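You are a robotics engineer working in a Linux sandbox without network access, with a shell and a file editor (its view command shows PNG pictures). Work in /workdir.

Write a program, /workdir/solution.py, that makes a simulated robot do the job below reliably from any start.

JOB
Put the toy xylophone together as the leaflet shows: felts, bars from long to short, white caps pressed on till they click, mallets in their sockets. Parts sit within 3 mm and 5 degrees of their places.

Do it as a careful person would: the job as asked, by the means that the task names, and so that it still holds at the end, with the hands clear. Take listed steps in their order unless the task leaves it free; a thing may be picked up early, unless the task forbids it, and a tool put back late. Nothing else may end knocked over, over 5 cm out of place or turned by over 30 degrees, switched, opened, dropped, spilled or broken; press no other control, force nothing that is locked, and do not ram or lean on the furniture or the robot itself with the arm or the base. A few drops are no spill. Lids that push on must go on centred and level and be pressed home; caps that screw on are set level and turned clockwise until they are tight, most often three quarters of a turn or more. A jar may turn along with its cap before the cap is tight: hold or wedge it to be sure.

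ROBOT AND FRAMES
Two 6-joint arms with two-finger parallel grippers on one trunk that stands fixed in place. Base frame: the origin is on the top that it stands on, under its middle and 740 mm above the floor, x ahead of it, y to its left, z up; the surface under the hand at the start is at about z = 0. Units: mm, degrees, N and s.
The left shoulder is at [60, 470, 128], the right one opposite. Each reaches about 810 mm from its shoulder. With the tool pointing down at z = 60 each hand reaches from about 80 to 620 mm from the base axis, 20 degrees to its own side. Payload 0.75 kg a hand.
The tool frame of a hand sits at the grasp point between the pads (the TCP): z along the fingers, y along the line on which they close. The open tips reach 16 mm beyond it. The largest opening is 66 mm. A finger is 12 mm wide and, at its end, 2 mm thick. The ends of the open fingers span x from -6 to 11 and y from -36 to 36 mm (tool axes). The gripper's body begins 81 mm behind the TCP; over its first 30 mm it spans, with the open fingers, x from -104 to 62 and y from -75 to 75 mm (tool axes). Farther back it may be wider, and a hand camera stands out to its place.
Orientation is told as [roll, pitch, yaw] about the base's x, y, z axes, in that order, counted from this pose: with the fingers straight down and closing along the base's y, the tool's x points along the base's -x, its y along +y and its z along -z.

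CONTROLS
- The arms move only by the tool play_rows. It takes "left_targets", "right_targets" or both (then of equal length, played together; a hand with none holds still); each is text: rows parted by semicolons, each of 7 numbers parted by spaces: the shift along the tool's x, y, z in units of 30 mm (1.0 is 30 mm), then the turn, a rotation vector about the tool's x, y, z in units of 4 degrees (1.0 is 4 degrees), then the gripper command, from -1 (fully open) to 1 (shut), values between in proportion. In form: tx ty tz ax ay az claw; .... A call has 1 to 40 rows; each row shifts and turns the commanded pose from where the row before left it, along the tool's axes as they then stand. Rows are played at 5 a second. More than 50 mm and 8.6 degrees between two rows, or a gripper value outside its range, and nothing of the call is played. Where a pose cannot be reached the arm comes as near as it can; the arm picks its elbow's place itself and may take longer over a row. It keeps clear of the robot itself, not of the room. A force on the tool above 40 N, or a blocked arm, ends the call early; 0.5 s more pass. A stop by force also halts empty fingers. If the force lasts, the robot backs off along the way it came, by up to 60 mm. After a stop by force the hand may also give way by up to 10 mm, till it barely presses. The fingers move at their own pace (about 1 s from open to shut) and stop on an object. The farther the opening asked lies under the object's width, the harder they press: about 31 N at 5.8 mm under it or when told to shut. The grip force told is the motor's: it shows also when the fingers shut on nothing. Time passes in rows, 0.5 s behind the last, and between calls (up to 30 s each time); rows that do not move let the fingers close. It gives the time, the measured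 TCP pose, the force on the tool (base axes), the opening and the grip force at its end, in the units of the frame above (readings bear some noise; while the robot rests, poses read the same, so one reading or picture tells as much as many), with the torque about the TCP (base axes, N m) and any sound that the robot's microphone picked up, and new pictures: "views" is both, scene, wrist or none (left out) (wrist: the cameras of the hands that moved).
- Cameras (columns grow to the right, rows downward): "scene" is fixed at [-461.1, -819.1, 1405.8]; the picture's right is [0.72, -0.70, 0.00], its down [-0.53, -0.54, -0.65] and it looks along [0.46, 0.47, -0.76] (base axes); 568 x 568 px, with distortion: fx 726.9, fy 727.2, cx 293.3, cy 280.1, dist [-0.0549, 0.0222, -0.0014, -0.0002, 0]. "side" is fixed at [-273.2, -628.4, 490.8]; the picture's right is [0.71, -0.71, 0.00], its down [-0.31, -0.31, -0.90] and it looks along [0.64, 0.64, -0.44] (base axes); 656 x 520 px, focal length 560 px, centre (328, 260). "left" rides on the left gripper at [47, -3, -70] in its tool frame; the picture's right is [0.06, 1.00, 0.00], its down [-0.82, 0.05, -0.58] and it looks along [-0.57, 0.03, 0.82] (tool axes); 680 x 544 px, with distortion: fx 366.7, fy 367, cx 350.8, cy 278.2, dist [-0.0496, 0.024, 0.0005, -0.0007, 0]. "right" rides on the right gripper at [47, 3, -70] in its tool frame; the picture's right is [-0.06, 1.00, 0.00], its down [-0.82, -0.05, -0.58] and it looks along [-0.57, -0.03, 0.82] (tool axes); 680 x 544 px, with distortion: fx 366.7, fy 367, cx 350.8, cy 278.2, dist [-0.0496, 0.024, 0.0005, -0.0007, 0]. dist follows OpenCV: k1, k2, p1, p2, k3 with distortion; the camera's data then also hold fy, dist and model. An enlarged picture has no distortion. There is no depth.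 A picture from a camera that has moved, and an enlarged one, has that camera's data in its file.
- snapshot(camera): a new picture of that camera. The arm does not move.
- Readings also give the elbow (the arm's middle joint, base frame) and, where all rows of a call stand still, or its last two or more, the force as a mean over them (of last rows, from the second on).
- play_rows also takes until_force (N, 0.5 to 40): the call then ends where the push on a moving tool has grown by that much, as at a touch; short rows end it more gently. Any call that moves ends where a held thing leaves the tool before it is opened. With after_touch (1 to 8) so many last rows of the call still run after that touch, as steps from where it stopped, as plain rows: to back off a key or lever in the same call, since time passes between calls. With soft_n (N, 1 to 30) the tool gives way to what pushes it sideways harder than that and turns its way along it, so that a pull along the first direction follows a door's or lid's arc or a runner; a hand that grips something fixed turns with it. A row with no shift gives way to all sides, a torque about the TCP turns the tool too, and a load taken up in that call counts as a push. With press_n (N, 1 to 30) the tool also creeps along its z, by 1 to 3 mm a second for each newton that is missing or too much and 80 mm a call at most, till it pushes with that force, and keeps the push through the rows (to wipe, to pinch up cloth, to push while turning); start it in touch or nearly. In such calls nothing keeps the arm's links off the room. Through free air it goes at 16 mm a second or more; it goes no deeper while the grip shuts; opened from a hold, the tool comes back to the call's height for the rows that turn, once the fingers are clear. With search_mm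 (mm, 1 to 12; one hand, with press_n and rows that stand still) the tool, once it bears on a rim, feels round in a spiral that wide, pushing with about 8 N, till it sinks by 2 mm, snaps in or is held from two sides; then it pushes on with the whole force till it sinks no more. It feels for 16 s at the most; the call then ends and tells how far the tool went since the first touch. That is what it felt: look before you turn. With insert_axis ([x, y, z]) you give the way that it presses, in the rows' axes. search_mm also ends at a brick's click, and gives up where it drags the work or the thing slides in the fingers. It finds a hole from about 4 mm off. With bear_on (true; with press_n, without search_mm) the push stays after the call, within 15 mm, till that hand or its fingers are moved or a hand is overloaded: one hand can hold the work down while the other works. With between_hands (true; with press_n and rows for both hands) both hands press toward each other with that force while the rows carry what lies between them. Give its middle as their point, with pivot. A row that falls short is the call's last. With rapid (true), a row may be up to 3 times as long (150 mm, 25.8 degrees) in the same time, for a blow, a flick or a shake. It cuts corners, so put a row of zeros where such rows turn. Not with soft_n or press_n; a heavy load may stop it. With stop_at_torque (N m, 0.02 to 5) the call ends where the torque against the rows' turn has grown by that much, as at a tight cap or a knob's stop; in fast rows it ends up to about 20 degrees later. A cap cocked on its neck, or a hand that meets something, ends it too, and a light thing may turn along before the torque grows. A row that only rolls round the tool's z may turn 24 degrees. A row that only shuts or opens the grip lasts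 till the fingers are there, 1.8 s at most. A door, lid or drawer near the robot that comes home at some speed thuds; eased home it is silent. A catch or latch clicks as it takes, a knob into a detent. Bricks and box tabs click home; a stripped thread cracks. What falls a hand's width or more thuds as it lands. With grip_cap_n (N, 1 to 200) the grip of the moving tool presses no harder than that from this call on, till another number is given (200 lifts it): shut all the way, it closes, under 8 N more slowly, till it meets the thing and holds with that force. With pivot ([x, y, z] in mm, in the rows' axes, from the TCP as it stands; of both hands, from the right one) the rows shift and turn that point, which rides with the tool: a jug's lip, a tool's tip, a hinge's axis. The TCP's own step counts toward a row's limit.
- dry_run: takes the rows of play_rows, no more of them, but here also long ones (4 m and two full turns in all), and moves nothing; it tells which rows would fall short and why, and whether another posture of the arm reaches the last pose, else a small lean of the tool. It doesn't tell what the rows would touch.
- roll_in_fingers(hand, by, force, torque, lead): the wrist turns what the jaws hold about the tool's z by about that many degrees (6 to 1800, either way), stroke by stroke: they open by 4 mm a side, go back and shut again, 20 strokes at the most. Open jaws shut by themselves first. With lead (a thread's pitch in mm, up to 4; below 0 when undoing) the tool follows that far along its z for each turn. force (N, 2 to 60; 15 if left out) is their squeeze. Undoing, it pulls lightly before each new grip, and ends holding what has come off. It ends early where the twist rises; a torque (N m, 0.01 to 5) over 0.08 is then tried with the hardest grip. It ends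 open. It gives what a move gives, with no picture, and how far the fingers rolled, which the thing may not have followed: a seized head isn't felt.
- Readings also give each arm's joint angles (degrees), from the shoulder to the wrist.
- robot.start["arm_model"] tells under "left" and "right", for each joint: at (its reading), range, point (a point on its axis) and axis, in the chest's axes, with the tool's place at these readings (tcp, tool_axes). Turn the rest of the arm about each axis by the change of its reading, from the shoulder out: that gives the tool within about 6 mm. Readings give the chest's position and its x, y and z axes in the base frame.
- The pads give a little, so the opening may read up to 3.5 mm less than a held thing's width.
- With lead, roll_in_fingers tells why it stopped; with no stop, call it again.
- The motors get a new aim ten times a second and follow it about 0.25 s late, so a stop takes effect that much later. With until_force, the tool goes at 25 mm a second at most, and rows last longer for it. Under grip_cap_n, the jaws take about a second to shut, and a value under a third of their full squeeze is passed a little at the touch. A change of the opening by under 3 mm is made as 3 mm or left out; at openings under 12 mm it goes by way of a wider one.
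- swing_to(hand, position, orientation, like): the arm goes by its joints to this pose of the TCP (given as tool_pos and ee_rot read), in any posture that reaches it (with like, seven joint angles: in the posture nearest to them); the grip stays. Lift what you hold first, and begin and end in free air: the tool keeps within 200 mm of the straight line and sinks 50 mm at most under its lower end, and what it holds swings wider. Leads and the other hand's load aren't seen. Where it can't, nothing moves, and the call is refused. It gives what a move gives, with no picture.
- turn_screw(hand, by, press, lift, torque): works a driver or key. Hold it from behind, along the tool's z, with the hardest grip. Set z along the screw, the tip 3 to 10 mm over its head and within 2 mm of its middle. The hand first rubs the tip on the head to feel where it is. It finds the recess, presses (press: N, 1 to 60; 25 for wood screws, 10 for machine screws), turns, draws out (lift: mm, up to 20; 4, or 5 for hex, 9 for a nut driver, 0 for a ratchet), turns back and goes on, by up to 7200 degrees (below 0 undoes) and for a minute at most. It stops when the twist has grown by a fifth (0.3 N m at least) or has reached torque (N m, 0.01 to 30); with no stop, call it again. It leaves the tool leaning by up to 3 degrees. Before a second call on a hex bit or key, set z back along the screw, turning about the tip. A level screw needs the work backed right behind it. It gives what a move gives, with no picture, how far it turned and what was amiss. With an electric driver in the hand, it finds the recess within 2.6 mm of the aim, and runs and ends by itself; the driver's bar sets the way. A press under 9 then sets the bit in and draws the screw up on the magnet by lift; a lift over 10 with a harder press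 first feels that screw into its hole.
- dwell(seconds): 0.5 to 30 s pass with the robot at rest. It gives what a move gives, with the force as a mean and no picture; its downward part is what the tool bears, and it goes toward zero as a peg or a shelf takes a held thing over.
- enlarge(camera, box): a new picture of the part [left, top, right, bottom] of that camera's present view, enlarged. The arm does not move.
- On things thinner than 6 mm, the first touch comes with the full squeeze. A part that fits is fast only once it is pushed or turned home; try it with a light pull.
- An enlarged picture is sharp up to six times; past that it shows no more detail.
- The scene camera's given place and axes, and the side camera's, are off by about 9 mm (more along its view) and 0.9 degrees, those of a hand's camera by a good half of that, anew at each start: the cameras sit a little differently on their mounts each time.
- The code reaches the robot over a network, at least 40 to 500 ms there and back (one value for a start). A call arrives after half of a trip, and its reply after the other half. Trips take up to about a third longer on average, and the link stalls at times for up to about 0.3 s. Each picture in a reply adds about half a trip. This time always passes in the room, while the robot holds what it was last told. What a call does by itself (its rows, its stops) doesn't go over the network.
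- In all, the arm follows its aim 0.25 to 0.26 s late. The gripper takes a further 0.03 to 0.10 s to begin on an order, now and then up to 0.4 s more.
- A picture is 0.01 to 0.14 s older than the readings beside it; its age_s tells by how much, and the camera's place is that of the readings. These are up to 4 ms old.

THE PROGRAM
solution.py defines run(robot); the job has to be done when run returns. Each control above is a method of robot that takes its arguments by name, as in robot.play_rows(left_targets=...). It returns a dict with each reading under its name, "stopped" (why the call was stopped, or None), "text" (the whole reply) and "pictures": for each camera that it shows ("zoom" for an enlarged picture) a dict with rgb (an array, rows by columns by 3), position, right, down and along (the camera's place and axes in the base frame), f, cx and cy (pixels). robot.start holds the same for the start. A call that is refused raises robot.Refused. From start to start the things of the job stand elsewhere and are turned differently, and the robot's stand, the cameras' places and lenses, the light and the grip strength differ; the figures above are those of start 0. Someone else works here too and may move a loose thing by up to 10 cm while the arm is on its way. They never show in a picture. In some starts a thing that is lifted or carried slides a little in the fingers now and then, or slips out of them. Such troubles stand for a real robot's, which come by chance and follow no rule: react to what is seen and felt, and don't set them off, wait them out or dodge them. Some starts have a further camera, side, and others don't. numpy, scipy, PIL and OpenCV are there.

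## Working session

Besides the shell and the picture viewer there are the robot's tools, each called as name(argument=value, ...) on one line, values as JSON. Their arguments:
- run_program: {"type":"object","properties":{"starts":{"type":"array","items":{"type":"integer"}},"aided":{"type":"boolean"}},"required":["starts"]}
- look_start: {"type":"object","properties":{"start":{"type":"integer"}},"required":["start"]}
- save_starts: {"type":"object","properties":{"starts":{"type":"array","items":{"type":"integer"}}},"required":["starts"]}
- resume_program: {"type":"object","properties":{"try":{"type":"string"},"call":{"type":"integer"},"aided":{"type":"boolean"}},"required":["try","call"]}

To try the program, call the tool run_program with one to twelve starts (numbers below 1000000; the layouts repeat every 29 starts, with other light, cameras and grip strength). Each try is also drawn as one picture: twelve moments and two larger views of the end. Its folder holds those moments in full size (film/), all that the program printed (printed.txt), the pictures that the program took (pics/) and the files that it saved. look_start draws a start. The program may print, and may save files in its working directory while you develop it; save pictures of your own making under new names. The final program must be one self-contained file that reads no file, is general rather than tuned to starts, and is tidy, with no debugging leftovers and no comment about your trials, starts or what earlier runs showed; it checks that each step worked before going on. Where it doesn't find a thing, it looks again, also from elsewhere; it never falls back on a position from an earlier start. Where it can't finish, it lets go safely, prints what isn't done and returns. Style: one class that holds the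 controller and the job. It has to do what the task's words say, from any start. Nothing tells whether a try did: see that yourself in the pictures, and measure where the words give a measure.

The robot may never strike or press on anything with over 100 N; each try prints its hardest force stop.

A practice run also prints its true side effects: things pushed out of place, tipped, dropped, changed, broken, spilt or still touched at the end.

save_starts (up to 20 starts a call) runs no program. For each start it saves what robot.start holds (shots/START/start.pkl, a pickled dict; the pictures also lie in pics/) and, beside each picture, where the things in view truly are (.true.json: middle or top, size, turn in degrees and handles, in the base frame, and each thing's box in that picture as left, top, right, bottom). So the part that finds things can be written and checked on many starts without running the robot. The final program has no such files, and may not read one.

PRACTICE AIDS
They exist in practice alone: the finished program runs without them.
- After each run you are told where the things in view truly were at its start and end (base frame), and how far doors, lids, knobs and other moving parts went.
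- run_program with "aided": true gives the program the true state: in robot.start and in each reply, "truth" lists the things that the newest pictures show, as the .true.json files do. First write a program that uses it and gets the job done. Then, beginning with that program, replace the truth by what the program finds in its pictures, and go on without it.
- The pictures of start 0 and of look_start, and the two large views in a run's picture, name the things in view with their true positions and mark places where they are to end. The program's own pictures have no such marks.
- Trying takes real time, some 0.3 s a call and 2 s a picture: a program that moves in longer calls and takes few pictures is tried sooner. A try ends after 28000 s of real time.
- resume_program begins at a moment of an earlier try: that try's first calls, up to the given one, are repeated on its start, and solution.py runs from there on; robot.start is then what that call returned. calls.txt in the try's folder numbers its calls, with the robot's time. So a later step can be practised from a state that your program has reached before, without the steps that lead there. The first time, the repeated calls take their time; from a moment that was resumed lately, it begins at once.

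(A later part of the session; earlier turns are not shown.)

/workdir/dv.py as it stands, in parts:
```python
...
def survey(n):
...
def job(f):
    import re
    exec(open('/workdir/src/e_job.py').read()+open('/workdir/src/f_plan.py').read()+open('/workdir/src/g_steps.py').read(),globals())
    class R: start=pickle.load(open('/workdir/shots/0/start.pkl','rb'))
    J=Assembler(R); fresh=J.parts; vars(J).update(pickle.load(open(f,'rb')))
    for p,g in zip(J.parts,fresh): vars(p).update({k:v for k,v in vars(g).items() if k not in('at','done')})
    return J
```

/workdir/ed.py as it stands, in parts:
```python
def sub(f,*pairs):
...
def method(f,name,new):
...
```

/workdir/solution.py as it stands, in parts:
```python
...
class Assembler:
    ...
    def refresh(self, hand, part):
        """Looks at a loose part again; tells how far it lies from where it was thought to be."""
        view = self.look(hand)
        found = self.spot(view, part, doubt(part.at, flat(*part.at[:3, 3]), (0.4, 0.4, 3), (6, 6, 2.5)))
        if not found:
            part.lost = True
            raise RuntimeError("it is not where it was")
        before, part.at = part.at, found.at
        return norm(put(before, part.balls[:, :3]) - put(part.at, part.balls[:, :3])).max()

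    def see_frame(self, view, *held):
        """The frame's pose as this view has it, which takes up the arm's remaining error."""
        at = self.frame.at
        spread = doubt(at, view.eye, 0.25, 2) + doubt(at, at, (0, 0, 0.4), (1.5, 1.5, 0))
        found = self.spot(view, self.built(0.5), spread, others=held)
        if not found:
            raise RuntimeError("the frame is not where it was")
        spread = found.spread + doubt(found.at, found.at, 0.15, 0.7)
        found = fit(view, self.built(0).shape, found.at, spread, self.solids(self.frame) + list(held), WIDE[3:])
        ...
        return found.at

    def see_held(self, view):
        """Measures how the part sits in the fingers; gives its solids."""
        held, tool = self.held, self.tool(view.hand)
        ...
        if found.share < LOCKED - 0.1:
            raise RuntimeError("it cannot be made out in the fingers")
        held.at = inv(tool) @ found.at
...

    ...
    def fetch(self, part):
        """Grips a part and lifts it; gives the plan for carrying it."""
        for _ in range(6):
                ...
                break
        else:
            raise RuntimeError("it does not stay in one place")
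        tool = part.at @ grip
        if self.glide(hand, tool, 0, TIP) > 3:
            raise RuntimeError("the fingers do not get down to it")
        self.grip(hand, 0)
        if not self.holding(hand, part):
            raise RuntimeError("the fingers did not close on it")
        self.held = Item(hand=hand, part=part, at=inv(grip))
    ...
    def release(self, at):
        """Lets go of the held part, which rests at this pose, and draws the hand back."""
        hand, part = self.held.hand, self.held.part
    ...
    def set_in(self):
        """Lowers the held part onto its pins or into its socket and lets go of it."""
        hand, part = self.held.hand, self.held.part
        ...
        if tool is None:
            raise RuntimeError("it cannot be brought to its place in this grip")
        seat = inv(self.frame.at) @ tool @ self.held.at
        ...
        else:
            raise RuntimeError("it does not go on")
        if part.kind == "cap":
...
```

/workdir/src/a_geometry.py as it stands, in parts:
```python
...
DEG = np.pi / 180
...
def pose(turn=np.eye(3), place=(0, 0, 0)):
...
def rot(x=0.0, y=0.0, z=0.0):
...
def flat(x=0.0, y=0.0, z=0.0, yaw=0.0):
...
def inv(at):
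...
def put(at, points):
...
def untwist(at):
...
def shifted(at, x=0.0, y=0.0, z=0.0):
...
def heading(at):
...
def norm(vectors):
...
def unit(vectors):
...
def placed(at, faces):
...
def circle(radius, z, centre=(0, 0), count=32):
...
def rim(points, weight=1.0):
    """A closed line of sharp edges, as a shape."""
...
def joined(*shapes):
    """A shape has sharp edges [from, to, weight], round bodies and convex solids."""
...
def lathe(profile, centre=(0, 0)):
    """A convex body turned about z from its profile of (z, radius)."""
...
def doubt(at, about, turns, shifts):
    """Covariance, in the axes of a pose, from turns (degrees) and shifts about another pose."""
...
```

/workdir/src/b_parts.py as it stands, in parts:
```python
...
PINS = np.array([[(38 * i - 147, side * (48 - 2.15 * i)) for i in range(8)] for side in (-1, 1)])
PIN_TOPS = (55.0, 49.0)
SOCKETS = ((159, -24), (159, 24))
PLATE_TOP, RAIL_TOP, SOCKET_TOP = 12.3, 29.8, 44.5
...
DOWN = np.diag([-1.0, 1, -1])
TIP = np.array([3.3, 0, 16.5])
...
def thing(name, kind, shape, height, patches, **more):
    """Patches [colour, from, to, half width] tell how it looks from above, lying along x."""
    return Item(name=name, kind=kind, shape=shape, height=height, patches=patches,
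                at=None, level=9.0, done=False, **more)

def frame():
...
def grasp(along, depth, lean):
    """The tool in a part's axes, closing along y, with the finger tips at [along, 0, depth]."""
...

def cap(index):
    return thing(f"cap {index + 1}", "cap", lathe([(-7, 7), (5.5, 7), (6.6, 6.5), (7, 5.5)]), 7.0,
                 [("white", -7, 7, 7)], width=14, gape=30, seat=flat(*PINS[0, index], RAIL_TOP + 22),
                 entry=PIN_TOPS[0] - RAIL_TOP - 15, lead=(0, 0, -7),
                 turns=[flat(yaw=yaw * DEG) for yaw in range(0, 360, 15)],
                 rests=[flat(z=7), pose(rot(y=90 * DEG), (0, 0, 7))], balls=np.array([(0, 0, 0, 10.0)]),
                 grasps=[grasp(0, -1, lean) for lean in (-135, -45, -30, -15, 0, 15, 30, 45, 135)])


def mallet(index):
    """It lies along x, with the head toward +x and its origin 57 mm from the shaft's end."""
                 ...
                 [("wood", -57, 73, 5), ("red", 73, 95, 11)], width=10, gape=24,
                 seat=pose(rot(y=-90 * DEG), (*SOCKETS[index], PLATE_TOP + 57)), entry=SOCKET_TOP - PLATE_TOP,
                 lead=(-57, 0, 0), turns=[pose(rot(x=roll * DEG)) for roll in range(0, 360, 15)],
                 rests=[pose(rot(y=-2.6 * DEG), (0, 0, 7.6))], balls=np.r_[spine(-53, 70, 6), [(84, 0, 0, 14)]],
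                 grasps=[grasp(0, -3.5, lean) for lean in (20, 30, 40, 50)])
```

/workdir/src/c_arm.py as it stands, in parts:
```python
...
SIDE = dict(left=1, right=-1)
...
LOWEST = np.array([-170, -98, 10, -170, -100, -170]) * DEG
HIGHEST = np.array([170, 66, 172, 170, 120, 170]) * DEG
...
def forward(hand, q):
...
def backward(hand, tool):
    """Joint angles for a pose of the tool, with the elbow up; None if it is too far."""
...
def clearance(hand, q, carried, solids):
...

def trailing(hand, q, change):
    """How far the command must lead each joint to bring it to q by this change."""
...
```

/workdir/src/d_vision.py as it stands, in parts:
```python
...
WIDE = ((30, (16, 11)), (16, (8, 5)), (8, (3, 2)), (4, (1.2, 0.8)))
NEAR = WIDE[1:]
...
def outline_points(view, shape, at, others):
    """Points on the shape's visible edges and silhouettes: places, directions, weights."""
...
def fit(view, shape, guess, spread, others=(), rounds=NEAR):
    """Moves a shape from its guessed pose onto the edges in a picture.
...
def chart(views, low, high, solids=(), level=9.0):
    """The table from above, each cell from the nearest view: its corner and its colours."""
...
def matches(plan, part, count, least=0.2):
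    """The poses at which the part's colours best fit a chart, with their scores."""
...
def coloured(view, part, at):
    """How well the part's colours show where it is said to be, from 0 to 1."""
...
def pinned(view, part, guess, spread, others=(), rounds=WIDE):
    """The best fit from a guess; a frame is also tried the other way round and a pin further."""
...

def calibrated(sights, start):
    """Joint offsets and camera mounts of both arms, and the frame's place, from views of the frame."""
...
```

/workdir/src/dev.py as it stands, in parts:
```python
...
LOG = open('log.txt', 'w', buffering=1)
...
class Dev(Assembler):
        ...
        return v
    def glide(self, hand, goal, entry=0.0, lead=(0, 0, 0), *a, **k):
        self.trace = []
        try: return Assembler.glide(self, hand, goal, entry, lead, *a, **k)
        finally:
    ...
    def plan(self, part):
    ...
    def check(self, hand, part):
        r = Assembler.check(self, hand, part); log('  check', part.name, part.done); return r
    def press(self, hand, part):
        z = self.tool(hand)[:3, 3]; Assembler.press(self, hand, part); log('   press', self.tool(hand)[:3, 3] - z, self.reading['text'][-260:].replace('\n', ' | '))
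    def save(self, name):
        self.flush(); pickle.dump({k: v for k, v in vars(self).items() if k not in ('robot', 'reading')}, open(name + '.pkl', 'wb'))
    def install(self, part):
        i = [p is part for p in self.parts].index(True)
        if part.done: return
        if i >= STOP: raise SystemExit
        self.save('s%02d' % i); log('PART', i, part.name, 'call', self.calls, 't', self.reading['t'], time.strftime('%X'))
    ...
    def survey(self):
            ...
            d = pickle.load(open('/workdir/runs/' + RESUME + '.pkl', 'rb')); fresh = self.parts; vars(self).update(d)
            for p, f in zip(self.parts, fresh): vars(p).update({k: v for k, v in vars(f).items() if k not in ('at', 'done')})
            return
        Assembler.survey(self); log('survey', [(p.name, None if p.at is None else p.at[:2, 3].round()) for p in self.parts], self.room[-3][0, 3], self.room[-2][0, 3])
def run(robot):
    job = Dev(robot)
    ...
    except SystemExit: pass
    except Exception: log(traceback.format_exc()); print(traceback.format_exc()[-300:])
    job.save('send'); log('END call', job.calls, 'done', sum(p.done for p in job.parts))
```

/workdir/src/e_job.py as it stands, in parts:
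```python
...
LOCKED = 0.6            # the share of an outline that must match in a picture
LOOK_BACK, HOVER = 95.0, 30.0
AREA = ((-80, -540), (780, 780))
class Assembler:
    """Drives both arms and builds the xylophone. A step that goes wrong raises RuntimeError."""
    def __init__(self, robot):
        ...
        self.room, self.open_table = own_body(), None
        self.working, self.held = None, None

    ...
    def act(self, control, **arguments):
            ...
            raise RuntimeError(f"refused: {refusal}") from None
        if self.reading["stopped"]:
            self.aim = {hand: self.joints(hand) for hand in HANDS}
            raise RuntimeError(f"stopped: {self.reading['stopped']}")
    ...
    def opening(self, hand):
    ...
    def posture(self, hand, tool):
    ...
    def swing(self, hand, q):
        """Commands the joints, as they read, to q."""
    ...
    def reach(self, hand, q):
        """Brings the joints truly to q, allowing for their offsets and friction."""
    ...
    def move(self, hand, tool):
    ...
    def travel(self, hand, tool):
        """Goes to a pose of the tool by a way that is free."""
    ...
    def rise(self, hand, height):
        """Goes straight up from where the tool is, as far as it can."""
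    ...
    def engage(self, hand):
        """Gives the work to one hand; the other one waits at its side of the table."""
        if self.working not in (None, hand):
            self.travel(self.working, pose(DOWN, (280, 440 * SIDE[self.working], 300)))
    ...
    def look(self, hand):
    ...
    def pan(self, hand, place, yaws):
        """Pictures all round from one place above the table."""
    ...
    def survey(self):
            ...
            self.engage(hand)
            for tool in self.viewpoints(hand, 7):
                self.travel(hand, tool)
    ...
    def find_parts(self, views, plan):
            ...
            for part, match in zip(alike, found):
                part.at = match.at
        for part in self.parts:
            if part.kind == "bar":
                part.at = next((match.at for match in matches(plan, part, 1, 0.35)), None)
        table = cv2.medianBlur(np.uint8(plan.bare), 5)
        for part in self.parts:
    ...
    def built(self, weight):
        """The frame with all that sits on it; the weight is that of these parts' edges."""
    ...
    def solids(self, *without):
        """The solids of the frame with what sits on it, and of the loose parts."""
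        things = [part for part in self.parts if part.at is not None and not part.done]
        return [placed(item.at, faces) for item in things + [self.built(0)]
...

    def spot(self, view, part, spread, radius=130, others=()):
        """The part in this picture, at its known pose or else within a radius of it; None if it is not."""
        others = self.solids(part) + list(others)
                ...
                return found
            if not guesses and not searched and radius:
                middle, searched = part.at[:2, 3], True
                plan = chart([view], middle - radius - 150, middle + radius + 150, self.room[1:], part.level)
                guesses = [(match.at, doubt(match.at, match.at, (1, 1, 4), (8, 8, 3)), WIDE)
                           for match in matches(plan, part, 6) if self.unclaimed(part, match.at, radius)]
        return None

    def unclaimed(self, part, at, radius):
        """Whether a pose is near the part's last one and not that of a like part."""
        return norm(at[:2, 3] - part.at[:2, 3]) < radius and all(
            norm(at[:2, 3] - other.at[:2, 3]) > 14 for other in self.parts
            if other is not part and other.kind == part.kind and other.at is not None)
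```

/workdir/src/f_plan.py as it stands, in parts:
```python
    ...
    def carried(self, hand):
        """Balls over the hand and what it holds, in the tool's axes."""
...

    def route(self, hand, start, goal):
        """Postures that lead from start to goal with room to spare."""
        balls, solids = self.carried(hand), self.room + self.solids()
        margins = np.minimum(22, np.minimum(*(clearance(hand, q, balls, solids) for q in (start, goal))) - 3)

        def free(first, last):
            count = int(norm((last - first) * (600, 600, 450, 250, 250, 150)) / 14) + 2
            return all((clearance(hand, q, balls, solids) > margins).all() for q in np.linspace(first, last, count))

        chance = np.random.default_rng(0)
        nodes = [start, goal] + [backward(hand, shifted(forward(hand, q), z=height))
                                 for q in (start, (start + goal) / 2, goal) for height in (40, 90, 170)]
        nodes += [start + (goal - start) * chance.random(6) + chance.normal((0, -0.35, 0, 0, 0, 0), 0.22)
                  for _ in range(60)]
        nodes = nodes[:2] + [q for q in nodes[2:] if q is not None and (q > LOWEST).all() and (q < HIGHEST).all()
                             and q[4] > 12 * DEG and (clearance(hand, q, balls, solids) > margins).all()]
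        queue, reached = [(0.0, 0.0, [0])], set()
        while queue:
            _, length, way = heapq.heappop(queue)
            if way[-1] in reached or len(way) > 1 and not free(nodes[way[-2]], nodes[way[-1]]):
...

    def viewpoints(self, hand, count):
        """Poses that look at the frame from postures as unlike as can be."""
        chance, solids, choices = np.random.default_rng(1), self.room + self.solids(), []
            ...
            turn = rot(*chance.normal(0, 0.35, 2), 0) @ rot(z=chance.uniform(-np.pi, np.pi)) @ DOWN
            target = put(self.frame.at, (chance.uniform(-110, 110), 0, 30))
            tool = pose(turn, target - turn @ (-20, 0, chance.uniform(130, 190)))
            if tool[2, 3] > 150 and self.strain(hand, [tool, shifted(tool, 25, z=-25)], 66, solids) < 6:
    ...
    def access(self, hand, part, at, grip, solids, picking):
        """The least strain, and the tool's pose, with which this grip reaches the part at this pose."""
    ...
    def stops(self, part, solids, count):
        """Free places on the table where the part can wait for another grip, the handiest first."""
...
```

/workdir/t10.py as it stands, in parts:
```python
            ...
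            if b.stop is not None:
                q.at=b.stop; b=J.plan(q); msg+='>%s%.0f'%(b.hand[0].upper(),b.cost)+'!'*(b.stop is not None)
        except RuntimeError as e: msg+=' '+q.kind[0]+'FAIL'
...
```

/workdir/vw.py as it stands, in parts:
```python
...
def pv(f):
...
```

View /workdir/v/m1.png

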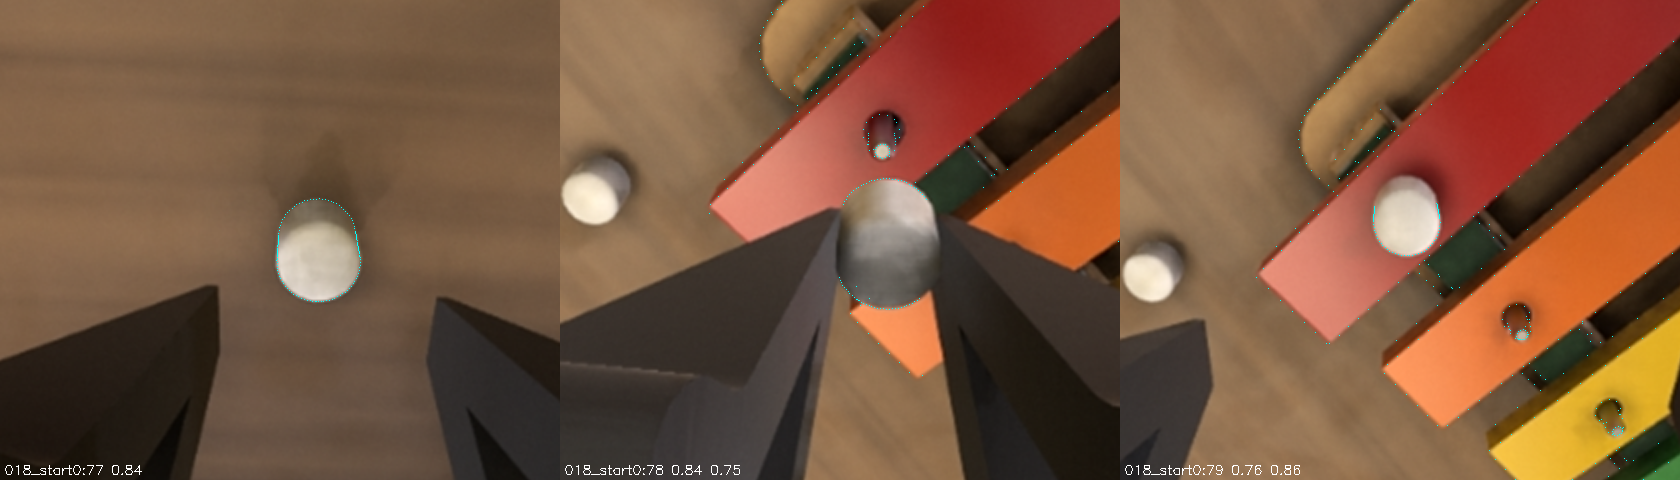

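```bash
cd /workdir && cat > t12.py <<'E'
from vw import *
import re
log=open('runs/018_start0/log.txt').read(); P={}
for blk in log.split('PART ')[11:19]:
    ns=sorted(set(map(int,re.findall(r'fit (\d+) part',blk)))); P[ns[0]]=[pv('runs/018_start0/p%03d'%n) for n in (ns[0],ns[1],ns[-2],ns[-1])]
for r,h,b in ((7,14,1.5),(6.85,14,1.5),(6.85,14,1),(6.85,13.5,1.5),(6.85,14,2.5),(6.7,14,1.5)):
    sh=lathe([(-7,r),(h-7-b,r),(h-7-b*.3,r-b*.3),(h-7,r-b)]); out=[]
    for i,vs in enumerate(P.values()):
        row=[]
        for v in vs[:2]:
            f=v.fits[0]; o=fit(v,sh,f[1],doubt(f[1],f[1],.3,8)); row+=[o.at[2,3]-7,o.share]
        v=vs[3]; F=[f for f in v.fits if len(f[0].solids)>9][-1][1]; g=F@flat(*PINS[0,i],53); o=fit(v,sh,g,doubt(g,g,.3,8)); ray=unit(g[:3,3]-v.eye[:3,3])
        d=o.at[:3,3]-g[:3,3]; o2=fit(v,sh,g,doubt(g,g,.3,(.05,.05,5))); row+=[d@ray,o2.at[2,3]-g[2,3],o.share]; out.append(row)
    print(r,h,b,np.mean(out,0),np.std(out,0))
E
python t12.py; python vw.py 1.3 2 018_start0:110:100,0,580,400 018_start0:111:100,0,580,400
```

```text
7 14 1.5 [-3.66  0.84 -3.18  0.85  1.64 -1.49  0.86] [0.78 0.03 0.74 0.02 0.38 0.64 0.  ]
6.85 14 1.5 [-0.25  0.84 -0.7   0.85 -1.64 -0.73  0.86] [0.87 0.03 0.83 0.02 0.53 0.25 0.  ]
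6.85 14 1 [-0.95  0.84 -1.37  0.84 -0.99 -1.13  0.86] [1.02 0.03 0.95 0.02 0.67 0.25 0.  ]
6.85 13.5 1.5 [ 0.39  0.84 -0.    0.85 -2.3  -0.33  0.86] [0.82 0.03 0.73 0.02 0.35 0.27 0.  ]
6.85 14 2.5 [ 1.1   0.84  0.68  0.85 -2.93  0.05  0.86] [0.76 0.02 0.67 0.02 0.33 0.29 0.  ]
6.7 14 1.5 [ 3.16  0.84  1.79  0.85 -4.89 -0.02  0.86] [0.97 0.03 0.97 0.02 0.59 0.5  0.  ]
```

View /workdir/v/m.png

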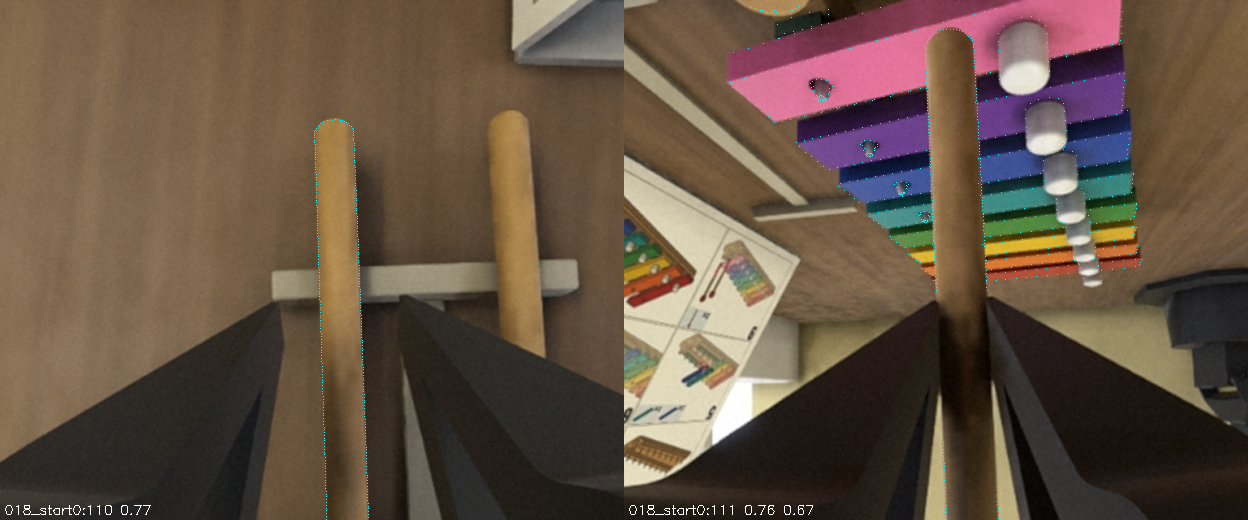

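```bash
cd /workdir && python - <<'E'
from ed import *
method('b_','cap','''
def cap(index):
    shape = joined(lathe([(-7, 6.87), (5.5, 6.87), (6.55, 6.4), (7, 5.4)]), rim(circle(2.6, -7), 2.0))
    return thing(f"cap {index + 1}", "cap", shape, 7.0, [("white", -7, 7, 7)], width=14, gape=30,
                 seat=flat(*PINS[0, index], 53), entry=PIN_TOPS[0] - 46, lead=(0, 0, -7),
                 turns=[flat(yaw=yaw * DEG) for yaw in range(0, 360, 15)],
                 rests=[flat(z=7), pose(rot(y=90 * DEG), (0, 0, 7))], balls=np.array([(0, 0, 0, 10.0)]),
                 grasps=[grasp(0, -0.5, lean) for lean in (-135, -45, -30, -15, 0, 15, 30, 45, 135)])
''')
sub('b_','grasps=[grasp(0, -3.5, lean) for lean in (20, 30, 40, 50)])','grasps=[grasp(0, -3.5, lean) @ flat(yaw=np.pi) @ pose(place=(-2 * TIP[0], 0, 0)) for lean in (20, 30, 40)])',
 '(*SOCKETS[index], PLATE_TOP + 57)), entry=SOCKET_TOP - PLATE_TOP,','(*SOCKETS[index], 70)), entry=SOCKET_TOP - 13,')
sub('b_','grasp(0, -3.5, lean) @ flat(yaw=np.pi) @ pose(place=(-2 * TIP[0], 0, 0)) for lean in (20, 30, 40)]','flat(yaw=np.pi) @ grasp(0, -3.5, -lean) for lean in (20, 30, 40)]')
sub('e_','''        if self.reading["stopped"]:
''','''        self.clicked |= any(sound in str(self.reading.get("heard")) for sound in ("snap", "click"))
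        if self.reading["stopped"]:
''','self.working, self.held = None, None','self.working, self.held, self.clicked = HANDS[0], None, False','if self.working not in (None, hand):','if self.working != hand:',
 'for tool in self.viewpoints(hand, 7):','for tool in self.viewpoints(hand, self.frame.at, 110, 160, 7):')
method('e_','glide','''
    def glide(self, hand, goal, lead, entry=0.0, give=4.5):
        """Lowers the tool in short steps, keeping its lead point on the line down to the goal.

        Below the height entry it stops at a click, or where it trails the command by give more
        than in free air; it then takes the push off. Gives the height at which it ended.
        """
        q = self.posture(hand, goal)
        lag = trailing(hand, q, q - self.posture(hand, shifted(goal, z=8))) - self.errors[hand][:6]
        target = put(goal, lead)
        level = height = put(self.tool(hand), lead)[2] - target[2]
        bias, easy, turn, slack, self.clicked = np.zeros(2), np.zeros(2), np.eye(3), 0.0, False

        def command(aside, up):
            aim = pose(turn @ goal[:3, :3], target + (*aside, up)) @ inv(pose(place=lead))
            self.swing(hand, self.posture(hand, aim) + lag)
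            return self.tool(hand)

        while height > 0.4:
            level -= min(max(height, 1), np.clip(min(abs(height - entry), height + 3) / 2.5, 2, 6))
            tool = command(bias, level)
            miss = put(tool, lead) - target
            height = miss[2]
            held_up, free = height - level - slack, height > entry + 1.5
            if held_up > (12 if free else give) or self.clicked or norm(self.reading[hand + "_force"]) > 33:
                command(easy, height - slack)
                break
            if free and (held_up < 2.5 or height > entry + 12):
                slack = height - level
                turn = rot(*0.5 * Rotation.from_matrix(goal[:3, :3] @ tool[:3, :3].T).as_rotvec()) @ turn
            bias = bias - (0.5 if height > entry - 2 else 0.3) * miss[:2]
            easy = bias if held_up < 2 else easy
        return height
''')
sub('e_','''    def unclaimed(self, part, at, radius):
        """Whether a pose is near the part's last one and not that of a like part."""
        return norm(at[:2, 3] - part.at[:2, 3]) < radius and all(
            norm(at[:2, 3] - other.at[:2, 3]) > 14 for other in self.parts
            if other is not part and other.kind == part.kind and other.at is not None)
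''','''    def unclaimed(self, part, at):
        """Whether no like part is known to be at this pose."""
        places = [self.seat(other) if other.done else other.at for other in self.parts
                  if other is not part and other.patches == part.patches and not other.lost]
        return all(norm(at[:2, 3] - place[:2, 3]) > 14 for place in places)

    def search(self, part):
        """Looks for a lost part from all sides around its last place, then over the whole table."""
        if part.at is not None:
            middle = part.at[:2, 3]
            for hand in [self.held.hand] if self.held else sorted(HANDS, key=lambda one: -SIDE[one] * middle[1]):
                views = []
                for tool in self.viewpoints(hand, flat(*middle), 30, 230, 4):
                    self.engage(hand)
                    self.travel(hand, tool)
                    views.append(self.look(hand))
                if views and self.pick_out(part, views, middle - 330, middle + 330):
                    return
        views = []
        for hand in [self.held.hand] if self.held else HANDS:
            self.engage(hand)
            views += self.pan(hand, (330, 230 * SIDE[hand], 340), range(-100, 201, 50))
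        if not self.pick_out(part, views, *AREA):
            raise RuntimeError("it is nowhere to be seen")

    def pick_out(self, part, views, low, high):
        """Finds a part in these views, however it has come to lie; tells whether it did."""
        sought = self.built(0.5) if part is self.frame else part
        others, best = self.solids(part), (0.0, None)
        for level in (sought.level,) if part is self.frame else (9.0, 45.0):
            found = matches(chart(views, low, high, self.room[1:], level), sought, 14 if part.kind == "cap" else 3)
            for match in [match for match in found if self.unclaimed(part, match.at)][:3]:
                place = shifted(match.at, z=0 if part is self.frame else level - 9)
                near = sorted(views, key=lambda view: -len(outline_points(view, sought.shape, place, others)[0]))[:3]
                for guess in postures(sought, place):
                    best = max(best, agreed(near, sought, guess, others), key=lambda one: one[0])
        if best[1] is not None:
            part.at, part.lost = best[1], False
        return best[1] is not None
''','for match in matches(plan, part, 6) if self.unclaimed(part, match.at, radius)]','''for match in matches(plan, part, 6)
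                           if norm(match.at[:2, 3] - middle) < 130 and self.unclaimed(part, match.at)]''',
'def spot(self, view, part, spread, radius=130, others=()):','def spot(self, view, part, spread, others=()):','or else within a radius of it; None if it is not.','or else close by; None if it is not there.',
'if not guesses and not searched and radius:','if not guesses and not searched:','middle - radius - 150, middle + radius + 150','middle - 300, middle + 300',
'''                part.at = match.at
''','''                part.at, part.lost = match.at, False
''','''            if part.kind == "bar":
                part.at = next((match.at for match in matches(plan, part, 1, 0.35)), None)
''','''            for match in matches(plan, part, 1, 0.35) if part.kind == "bar" else ():
                part.at, part.lost = match.at, False
''','things = [part for part in self.parts if part.at is not None and not part.done]','things = [part for part in self.parts if not part.lost and not part.done]')
sub('b_','at=None, level=9.0, done=False','at=None, level=9.0, lost=True, done=False')
sub('d_','def calibrated(','''def postures(part, at):
    """The ways in which a part that shows at this pose may be lying."""
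    if part.kind == "cap":
        tipped = [at @ flat(yaw=yaw * DEG) @ pose(rot(y=90 * DEG)) for yaw in range(0, 360, 30)]
        return [at, at @ pose(rot(y=np.pi))] + tipped
    if part.kind == "frame":
        return [at]
    return [at, shifted(at, z=-8), shifted(at, z=8)] + [at @ pose(rot(y=slope * DEG)) for slope in (-12, 12)]


def agreed(views, part, guess, others):
    """Fits a part in one view after the other; gives how well they all agree, and its pose."""
    upright = flat(*guess[:3, 3])
    spread = doubt(guess, upright, *(((0.5, 0.5, 5), (10, 10, 2)) if part.kind == "frame" else
                                     ((3, 3, 12), (7, 7, 4)) if part.kind == "cap" else ((9, 9, 5), (9, 9, 7))))
    at, rounds, fits = guess, WIDE, []
    for view in views:
        found = pinned(view, part, at, spread, others, rounds)
        if found.count > 0:
            at, rounds, spread = found.at, NEAR, found.spread + doubt(found.at, upright, 0.4, 1.5)
            fits.append(found)
    if not fits or min(found.share for found in fits) < LOCKED - 0.1:
        return 0.0, None
    if part.kind != "frame" and max(coloured(view, part, at) for view in views) < 0.3:
        return 0.0, None
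    return sum((found.share - LOCKED) * found.count for found in fits), at


def calibrated(''')
method('f_','route','''
    def route(self, hand, start, goal):
        """Postures that lead from start to goal with room to spare."""
        balls, solids = self.carried(hand), self.room + self.solids()
        ends = np.minimum(*(clearance(hand, q, balls, solids) for q in (start, goal)))
        chance, detours = np.random.default_rng(0), []
        for q, back, up in product((start, (start + goal) / 2, goal), (0, 70, 160), (40, 100, 180)):
            detours.append(backward(hand, shifted(forward(hand, q), -back * np.cos(q[0]), -back * np.sin(q[0]), up)))
        detours += [start + (goal - start) * chance.random(6) + chance.normal((0, -0.35, 0, 0, 0, 0), 0.22)
                    for _ in range(80)]
        detours = [q for q in detours if q is not None and (LOWEST < q).all() and (q < HIGHEST).all() and q[4] > 0.2]
        for margins in (np.minimum(22, ends - 3), np.minimum(8, ends - 6)):
            def roomy(q):
                return (clearance(hand, q, balls, solids) > margins).all()
            way = shortest_way([start, goal] + list(filter(roomy, detours)), roomy)
            if way:
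                return way
        raise RuntimeError("there is no free way")
''')
sub('c_','def trailing(','''def shortest_way(nodes, roomy):
    """The shortest chain of postures from the first to the second along which all are roomy."""
    queue, reached = [(0.0, 0.0, [0, 0])], set()
    while queue:
        _, length, way = heapq.heappop(queue)
        first, last = nodes[way[-2]], nodes[way[-1]]
        steps = int(norm((last - first) * (600, 600, 450, 250, 250, 150)) / 14) + 2
        if way[-1] in reached or not all(map(roomy, np.linspace(first, last, steps))):
            continue
        if way[-1] == 1:
            return [nodes[index] for index in way[2:]]
        reached.add(way[-1])
        for index in set(range(len(nodes))) - reached:
            further = length + norm(nodes[index] - last) + 0.1
            heapq.heappush(queue, (further + norm(nodes[1] - nodes[index]), further, way + [index]))
    return None


def trailing(''')
sub('f_','''    def viewpoints(self, hand, count):
        """Poses that look at the frame from postures as unlike as can be."""''','''    def viewpoints(self, hand, at, length, distance, count):
        """Poses that look at a thing of about this half length, from postures as unlike as can be."""''',
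'put(self.frame.at, (chance.uniform(-110, 110), 0, 30))','put(at, (chance.uniform(-length, length), 0, 30))','chance.uniform(130, 190)','distance + chance.uniform(-30, 30)')
E
cat > src/g_steps.py <<'E'

    # ------------------------------------------------------------ measuring at close range

    def see_loose(self, hand, part):
        """Looks at a loose part again; tells how far it lies from where it was thought to be."""
        before, lying = part.at, part.at[2, 3] < part.height + 3
        turns, shifts = ((0.4, 0.4, 3), (6, 6, 1.0)) if lying else ((2, 2, 3), (6, 6, 3))
        found = self.spot(self.look(hand), part, doubt(before, flat(*before[:3, 3]), turns, shifts))
        if not found:
            part.lost = True
            raise RuntimeError("it is not where it was")
        part.at = found.at
        return norm(put(before, part.balls[:, :3]) - put(part.at, part.balls[:, :3])).max()

    def see_frame(self, view, held=()):
        """The frame's pose as this view has it, which takes up the arm's remaining error."""
        at = self.frame.at
        spread = doubt(at, view.eye, 0.25, 2) + doubt(at, at, (0, 0, 0.4), (1.5, 1.5, 0))
        found = self.spot(view, self.built(0.5), spread, held)
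        if not found:
            return None
        spread = found.spread + doubt(found.at, found.at, 0.15, 0.7)
        found = fit(view, self.built(0).shape, found.at, spread, self.solids(self.frame) + list(held), WIDE[3:])
        self.frame.at = flat(*found.at[:2, 3], 0, heading(found.at))
        return found.at

    def see_held(self, view):
        """Measures how the part sits in the fingers; gives its solids."""
        held, tool = self.held, self.tool(view.hand)
        at, tips, others = tool @ held.at, tool @ pose(place=TIP), self.solids()
        found = fit(view, held.part.shape, at, doubt(at, tips, (0.7, 1.5, 0.7), (1.5, 1.2, 1.0)), others)
        for swung in (0, -10, 10, -22, 22) if found.share < LOCKED + 0.1 else (0,):
            guess = tips @ pose(rot(y=swung * DEG)) @ inv(tips) @ at
            slid = fit(view, held.part.shape, guess, doubt(guess, tips, (1.5, 6, 1.5), (6, 1.2, 4)), others, WIDE)
            found = slid if slid.share > found.share + 0.03 else found
        if found.share < LOCKED - 0.1:
            raise RuntimeError("it cannot be made out in the fingers")
        held.at = inv(tool) @ found.at
        return [placed(found.at, faces) for faces in held.part.shape.solids]

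    def holding(self, hand, part):
        return abs(self.opening(hand) - part.width + 1.2) < 3

    def seated(self, part, seat):
        """Whether the part's last seen pose is this seat, or as good as it."""
        marks = np.r_[part.balls[:, :3], [part.lead]]
        return any(norm(put(part.at, marks) - put(seat @ turn, marks)).max() < 3.5 for turn in part.turns)

    def check(self, hand, part):
        """Looks whether the part that was just let go sits in its place."""
        view = self.look(hand)
        seen = self.see_frame(view)
        if seen is not None:
            guess = seen @ inv(self.frame.at) @ part.at
            found = fit(view, part.shape, guess, doubt(guess, guess, 1.5, 2), self.solids(part))
            part.at = self.frame.at @ inv(seen) @ found.at
            if found.share > LOCKED - 0.05 and self.seated(part, self.seat(part)):
                return
        part.lost = True
        raise RuntimeError("it is not seen in its place")

    # ------------------------------------------------------------ handling

    def fetch(self, part):
        """Grips a part and lifts it; gives the plan for carrying it."""
        for _ in range(6):
            way = self.plan(part)
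            hand, grip = way.hand, inv(part.at) @ way.tool
            self.engage(hand)
            self.travel(hand, way.tool @ flat(z=-LOOK_BACK))
            if self.see_loose(hand, part) > 14:
                continue
            self.grip(hand, part.gape)
            self.move(hand, shifted(part.at @ grip, z=HOVER))
            if self.see_loose(hand, part) < 7:
                break
            self.rise(hand, 60)
        else:
            raise RuntimeError("it does not stay in one place")
        if self.glide(hand, part.at @ grip, TIP) > 3:
            raise RuntimeError("the fingers do not get down to it")
        self.grip(hand, 0)
        if not self.holding(hand, part):
            raise RuntimeError("the fingers did not close on it")
        off = (inv(self.tool(hand)) @ part.at - inv(grip))[:3, 3]
        self.held, part.lost = Item(hand=hand, part=part, at=shifted(inv(grip), off[0], 0, off[2])), True
        self.rise(hand, 70)
        return way

    def release(self, at):
        """Lets go of the held part, which rests at this pose, and draws the hand back."""
        hand, part = self.held.hand, self.held.part
        self.held, part.at, part.lost = None, at, False
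        self.grip(hand, part.width + 9)
        if part.kind == "mallet" and at[2, 0] > 0.7:
            start = self.tool(hand)
            for back in (25, 60):
                self.move(hand, start @ flat(z=-back))
        else:
            self.rise(hand, 20)
            self.rise(hand, 55)
        self.grip(hand, 66)

    def put_down(self, stops):
        """Lays the held part on the table, at the first of these stops that the hand can reach."""
        hand, part = self.held.hand, self.held.part
        solids = self.room + self.solids()
        tools = (self.access(hand, part, stop, inv(self.held.at), solids, False)[1] for stop in stops)
        tool = next((tool for tool in tools if tool is not None), None)
        if tool is None:
            raise RuntimeError("there is no room to put it down")
        at = tool @ self.held.at
        self.travel(hand, shifted(tool, z=HOVER + 10))
        self.see_held(self.look(hand))
        self.glide(hand, shifted(at @ inv(self.held.at), z=-4), self.held.at[:3, 3], 9, 2.5)
        self.release(at)

    def set_in(self):
        """Lowers the held part onto its pins or into its socket and lets go of it."""
        hand, part = self.held.hand, self.held.part
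        seat, misses, above = None, 0, part.entry + HOVER
        for _ in range(12):
            if seat is None:
                _, tool = self.access(hand, part, self.seat(part), inv(self.held.at), self.room + self.solids(), False)
                if tool is None:
                    raise RuntimeError("it cannot be brought to its place in this grip")
                seat = inv(self.frame.at) @ tool @ self.held.at
                self.travel(hand, shifted(tool, z=above))
            view = self.look(hand)
            seen = self.see_frame(view, self.see_held(view))
            if seen is None:
                self.search(self.frame)
                seat = None
                continue
            goal = seen @ seat @ inv(self.held.at)
            off = norm(untwist(inv(self.tool(hand)) @ shifted(goal, z=above)) * np.repeat((200, 1), 3))
            if off > 40:
                seat = None
            elif off > 16:
                self.move(hand, shifted(goal, z=above))
            else:
                aside = (0, 0, 1.3, -1.3, 2.6, -2.6)[misses] * unit(goal[:2, 0] + goal[:2, 2] * np.sign(goal[2, 0]))
                if self.lower_in(hand, part, shifted(goal, *aside)):
                    return self.release(self.frame.at @ seat)
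                misses += 1
                self.move(hand, shifted(self.tool(hand), z=12))
                self.move(hand, shifted(goal, z=above))
                if misses > 5:
                    break
        raise RuntimeError("it does not go on")

    def lower_in(self, hand, part, goal):
        """Tells whether the part went on; a cap is also pressed till it clicks."""
        lead = put(self.held.at, part.lead)
        height = self.glide(hand, goal, lead, part.entry)
        if part.kind == "cap" and height < part.entry - 3.5 and not self.clicked:
            self.glide(hand, shifted(goal, z=-6), lead, 12, 30)
        part.clicked = self.clicked
        return height < (part.entry - 3.5 if part.kind == "cap" else 7.5) or self.clicked

    def push_home(self, part):
        """Presses a cap that sits on its pin with the tips of the shut fingers, till it clicks."""
        solids, top = self.room + self.solids(part), self.seat(part) @ flat(z=7)
        ways = [(*self.access(hand, part, top, grasp(0, abs(lean) / 12, lean), solids, False), hand)
                for hand in HANDS for lean in (0, 15, -15, 30, -30)]
        _, tool, hand = min(ways, key=lambda way: way[0])
        if tool is None:
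            raise RuntimeError("neither hand can press it")
        grip = inv(self.frame.at) @ tool
        self.engage(hand)
        self.travel(hand, shifted(tool, z=HOVER + 10))
        seen = self.see_frame(self.look(hand))
        if seen is None:
            raise RuntimeError("the frame is not where it was")
        self.grip(hand, 0)
        self.glide(hand, shifted(seen @ grip, z=-4), TIP, 14, 30)
        part.clicked = self.clicked
        self.rise(hand, 60)
        self.grip(hand, 66)
        if not part.clicked:
            raise RuntimeError("it does not click")

    # ------------------------------------------------------------ the steps

    def advance(self, part):
        """Brings a part one carry nearer to its place."""
        if part.lost:
            self.search(part)
        if not self.seated(part, self.seat(part)) or part.kind == "cap" and part.pushed:
            way, part.pushed = self.fetch(part), False
            if way.stop is not None:
                return self.put_down([way.stop])
            self.set_in()
            self.check(way.hand, part)
        if part.kind == "cap" and not part.clicked:
            part.pushed = True
            self.push_home(part)
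        part.done = True

    def recover(self):
        """After a mishap: lays down what is still held, and brings the hand up, open."""
        hand, held = self.working, self.held
        if held and self.holding(hand, held.part):
            self.rise(hand, 60)
            held.part.at = self.tool(hand) @ held.at
            return self.put_down(self.stops(held.part, self.room + self.solids(), 600))
        if held:
            self.held, held.part.at = None, flat(*put(self.tool(hand), TIP)[:2], held.part.height)
        self.grip(hand, max(30, min(66, self.opening(hand) + 10)))
        self.rise(hand, 70)
        self.grip(hand, 66)

    def install(self, part):
        """Tries till the part sits in its place; tells whether it does."""
        troubles = 0
        for _ in range(20):
            try:
                if troubles or self.held:
                    self.recover()
                self.advance(part)
                troubles = 0
            except RuntimeError as trouble:
                print(f"{part.name}: {trouble}")
                troubles += 1
            if part.done or troubles > 5:
                break
        return part.done

    def withdraw(self):
        """Ends with both hands empty and clear of the work."""
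        for step in (self.recover,) * bool(self.held) + (self.park,):
            try:
                step()
            except RuntimeError as trouble:
                print(f"on withdrawing: {trouble}")

    def work(self):
        try:
            self.survey()
            all(self.install(part) for part in self.parts)
        except RuntimeError as trouble:
            print(f"survey: {trouble}")
        self.withdraw()
        left = [part.name for part in self.parts if not part.done]
        print("Not done: " + ", ".join(left) if left else "The xylophone is put together.")
E
cat > src/h_run.py <<'E'


def run(robot):
    Assembler(robot).work()
E
python - <<'E'
from ed import *
method('e_','engage','''
    def park(self):
        self.travel(self.working, pose(DOWN, (280, 440 * SIDE[self.working], 300)))

    def engage(self, hand):
        """Gives the work to one hand; the other one waits at its side of the table."""
        if self.working != hand:
            self.park()
        self.working = hand
''')
sub('b_','lost=True, done=False','lost=True, clicked=False, pushed=False, done=False')
sub('e_','if other is not part and other.patches == part.patches and not other.lost]','if other is not part and other.patches == part.patches and (other.done or not other.lost)]')
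sub('dev','def glide(self, hand, goal, entry=0.0, lead=(0, 0, 0), *a, **k):','def glide(self, hand, goal, lead, entry=0.0, *a, **k):','Assembler.glide(self, hand, goal, entry, lead,','Assembler.glide(self, hand, goal, lead, entry,',
"r = Assembler.check(self, hand, part); log('  check', part.name, part.done); return r","""try: Assembler.check(self, hand, part)
        finally: log('  check', part.name, not part.lost, part.clicked)""",
"""    def press(self, hand, part):
        z = self.tool(hand)[:3, 3]; Assembler.press(self, hand, part); log('   press', self.tool(hand)[:3, 3] - z, self.reading['text'][-260:].replace('\\n', ' | '))
""","""    def advance(self, part):
        try: Assembler.advance(self, part)
        except RuntimeError as e: log('TROUBLE', part.name, 'call', self.calls, 'pic', self.pics, e); self.save('t%04d' % self.calls); raise
    def recover(self):
        log('  recover', bool(self.held), self.opening(self.working), self.tool(self.working)[:3, 3])
        try: Assembler.recover(self)
        except RuntimeError as e: log('TROUBLE in recover', 'call', self.calls, 'pic', self.pics, e); raise
    def pick_out(self, part, views, *a):
        for v in views: v.quiet = 1
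        r = Assembler.pick_out(self, part, views, *a); log('  pick_out', part.name, [v.n for v in views], r, None if part.at is None else (part.at[:3, 3], part.at[2, :3]))
        if r: views[-1].fits.append((part.shape, part.at, [], 0, None, None))
        return r
    def push_home(self, part): log('  push_home', part.name); Assembler.push_home(self, part)
""","if part.done: return\n","if part.done: return True\n","if k not in ('at', 'done')})","if k not in ('at', 'done', 'lost', 'clicked', 'pushed')})",
"def run(robot):","def print(*a, file=LOG): __builtins__['print'](*a, file=file) if isinstance(__builtins__, dict) else __builtins__.print(*a, file=file)\ndef run(robot):","; print(traceback.format_exc()[-300:])","",
"sum(p.done for p in job.parts))","sum(p.done for p in job.parts)); print('done', sum(p.done for p in job.parts), file=sys.stdout)")
E
sed -i "s/if k not in('at','done')/if k not in('at','done','lost','clicked','pushed') or not hasattr(p,k)/" dv.py
python - <<'E'
from dv import *
print(mallet(0).grasps[1])
J=job('runs/018_start1/send.pkl'); h=J.held.hand; q=J.aim[h]+J.errors[h][:6]; J.reading[h+'_grip_width']=22.7
for p in J.parts: p.lost=p.at is None
p=J.held.part; p.at=forward(h,q)@J.held.at
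s=next(J.stops(p,J.room+J.solids(),1)); c,t=J.access(h,p,flat(235,0,5,0.5),inv(J.held.at),J.room+J.solids(),False); t0=time.time(); print(c,np.array(J.route(h,q,backward(h,shifted(t,z=40))))/DEG,time.time()-t0)
E
sed -i 's/,len(J.viewpoints(.left.,7)),len(J.viewpoints(.right.,7))//' t10.py; sed -i "s/q.at=b.stop;/q.at=b.stop;/" t10.py; (python t10.py 0 8 > v/a.txt 2>&1 & python t10.py 20 26 > v/b.txt 2>&1; wait); cat v/a.txt v/b.txt
```

```text
[[ 0.87 -0.   -0.5   5.39]
 [-0.   -1.    0.   -0.  ]
 [-0.5   0.   -0.87 12.44]
 [ 0.    0.    0.    1.  ]]
1.6092790770582086 [[ 40.85   9.9   62.15 -14.53  68.38  47.08]
 [ 76.06  23.78  91.7  -18.59  52.18  57.28]] 0.8424892425537109
0 walls 696.0 578.0 missing [] 15s
    fR5/25 fL8/25 bR10/0>L2 bL2/0 bR11/0>L3 bL2/0 bL3/10 bR3/10 bL9/30 bR2/0 cL1/0 cL2/0 cL2/0 cL2/15 cL4/30 cL3/15 cL3/15 cL4/30 mR8/30 mR8/30 5s
8 walls 682.0 724.0 missing [] 15s
    fL4/12 fL3/0 bR1/10 bL3/10 bR9/30 bL2/0 bL2/0 bL5/20 bL2/0 bR10/0>L2 cL4/15 cL2/15 cL2/15 cL1/0 cL1/0 cL1/0 cL2/15 cL2/0 mR21/20>L8 mR19/20>L8 4s
20 walls 644.0 574.0 missing [] 15s
    fL3/0 fL3/12 bR11/10>L2 bL2/0 bR11/10>L3 bL3/10 bL3/0 bR2/0 bL5/10 bR2/0 cL1/0 cL2/15 cL2/15 cL1/0 cL2/15 cL2/0 cL2/15 cR5/15 mR8/30 mR7/30 5s
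26 walls 712.0 622.0 missing [] 15s
    fR7/25 fL5/12 bR1/0 bL5/10 bR2/0 bL2/10 bL2/0 bR11/0>L2 bL2/0 bR11/0>L2 cR3/15 cL3/15 cL2/15 cL2/0 cL1/0 cL1/0 cL1/0 cL1/0 mR17/40 mR11/30 5s
```

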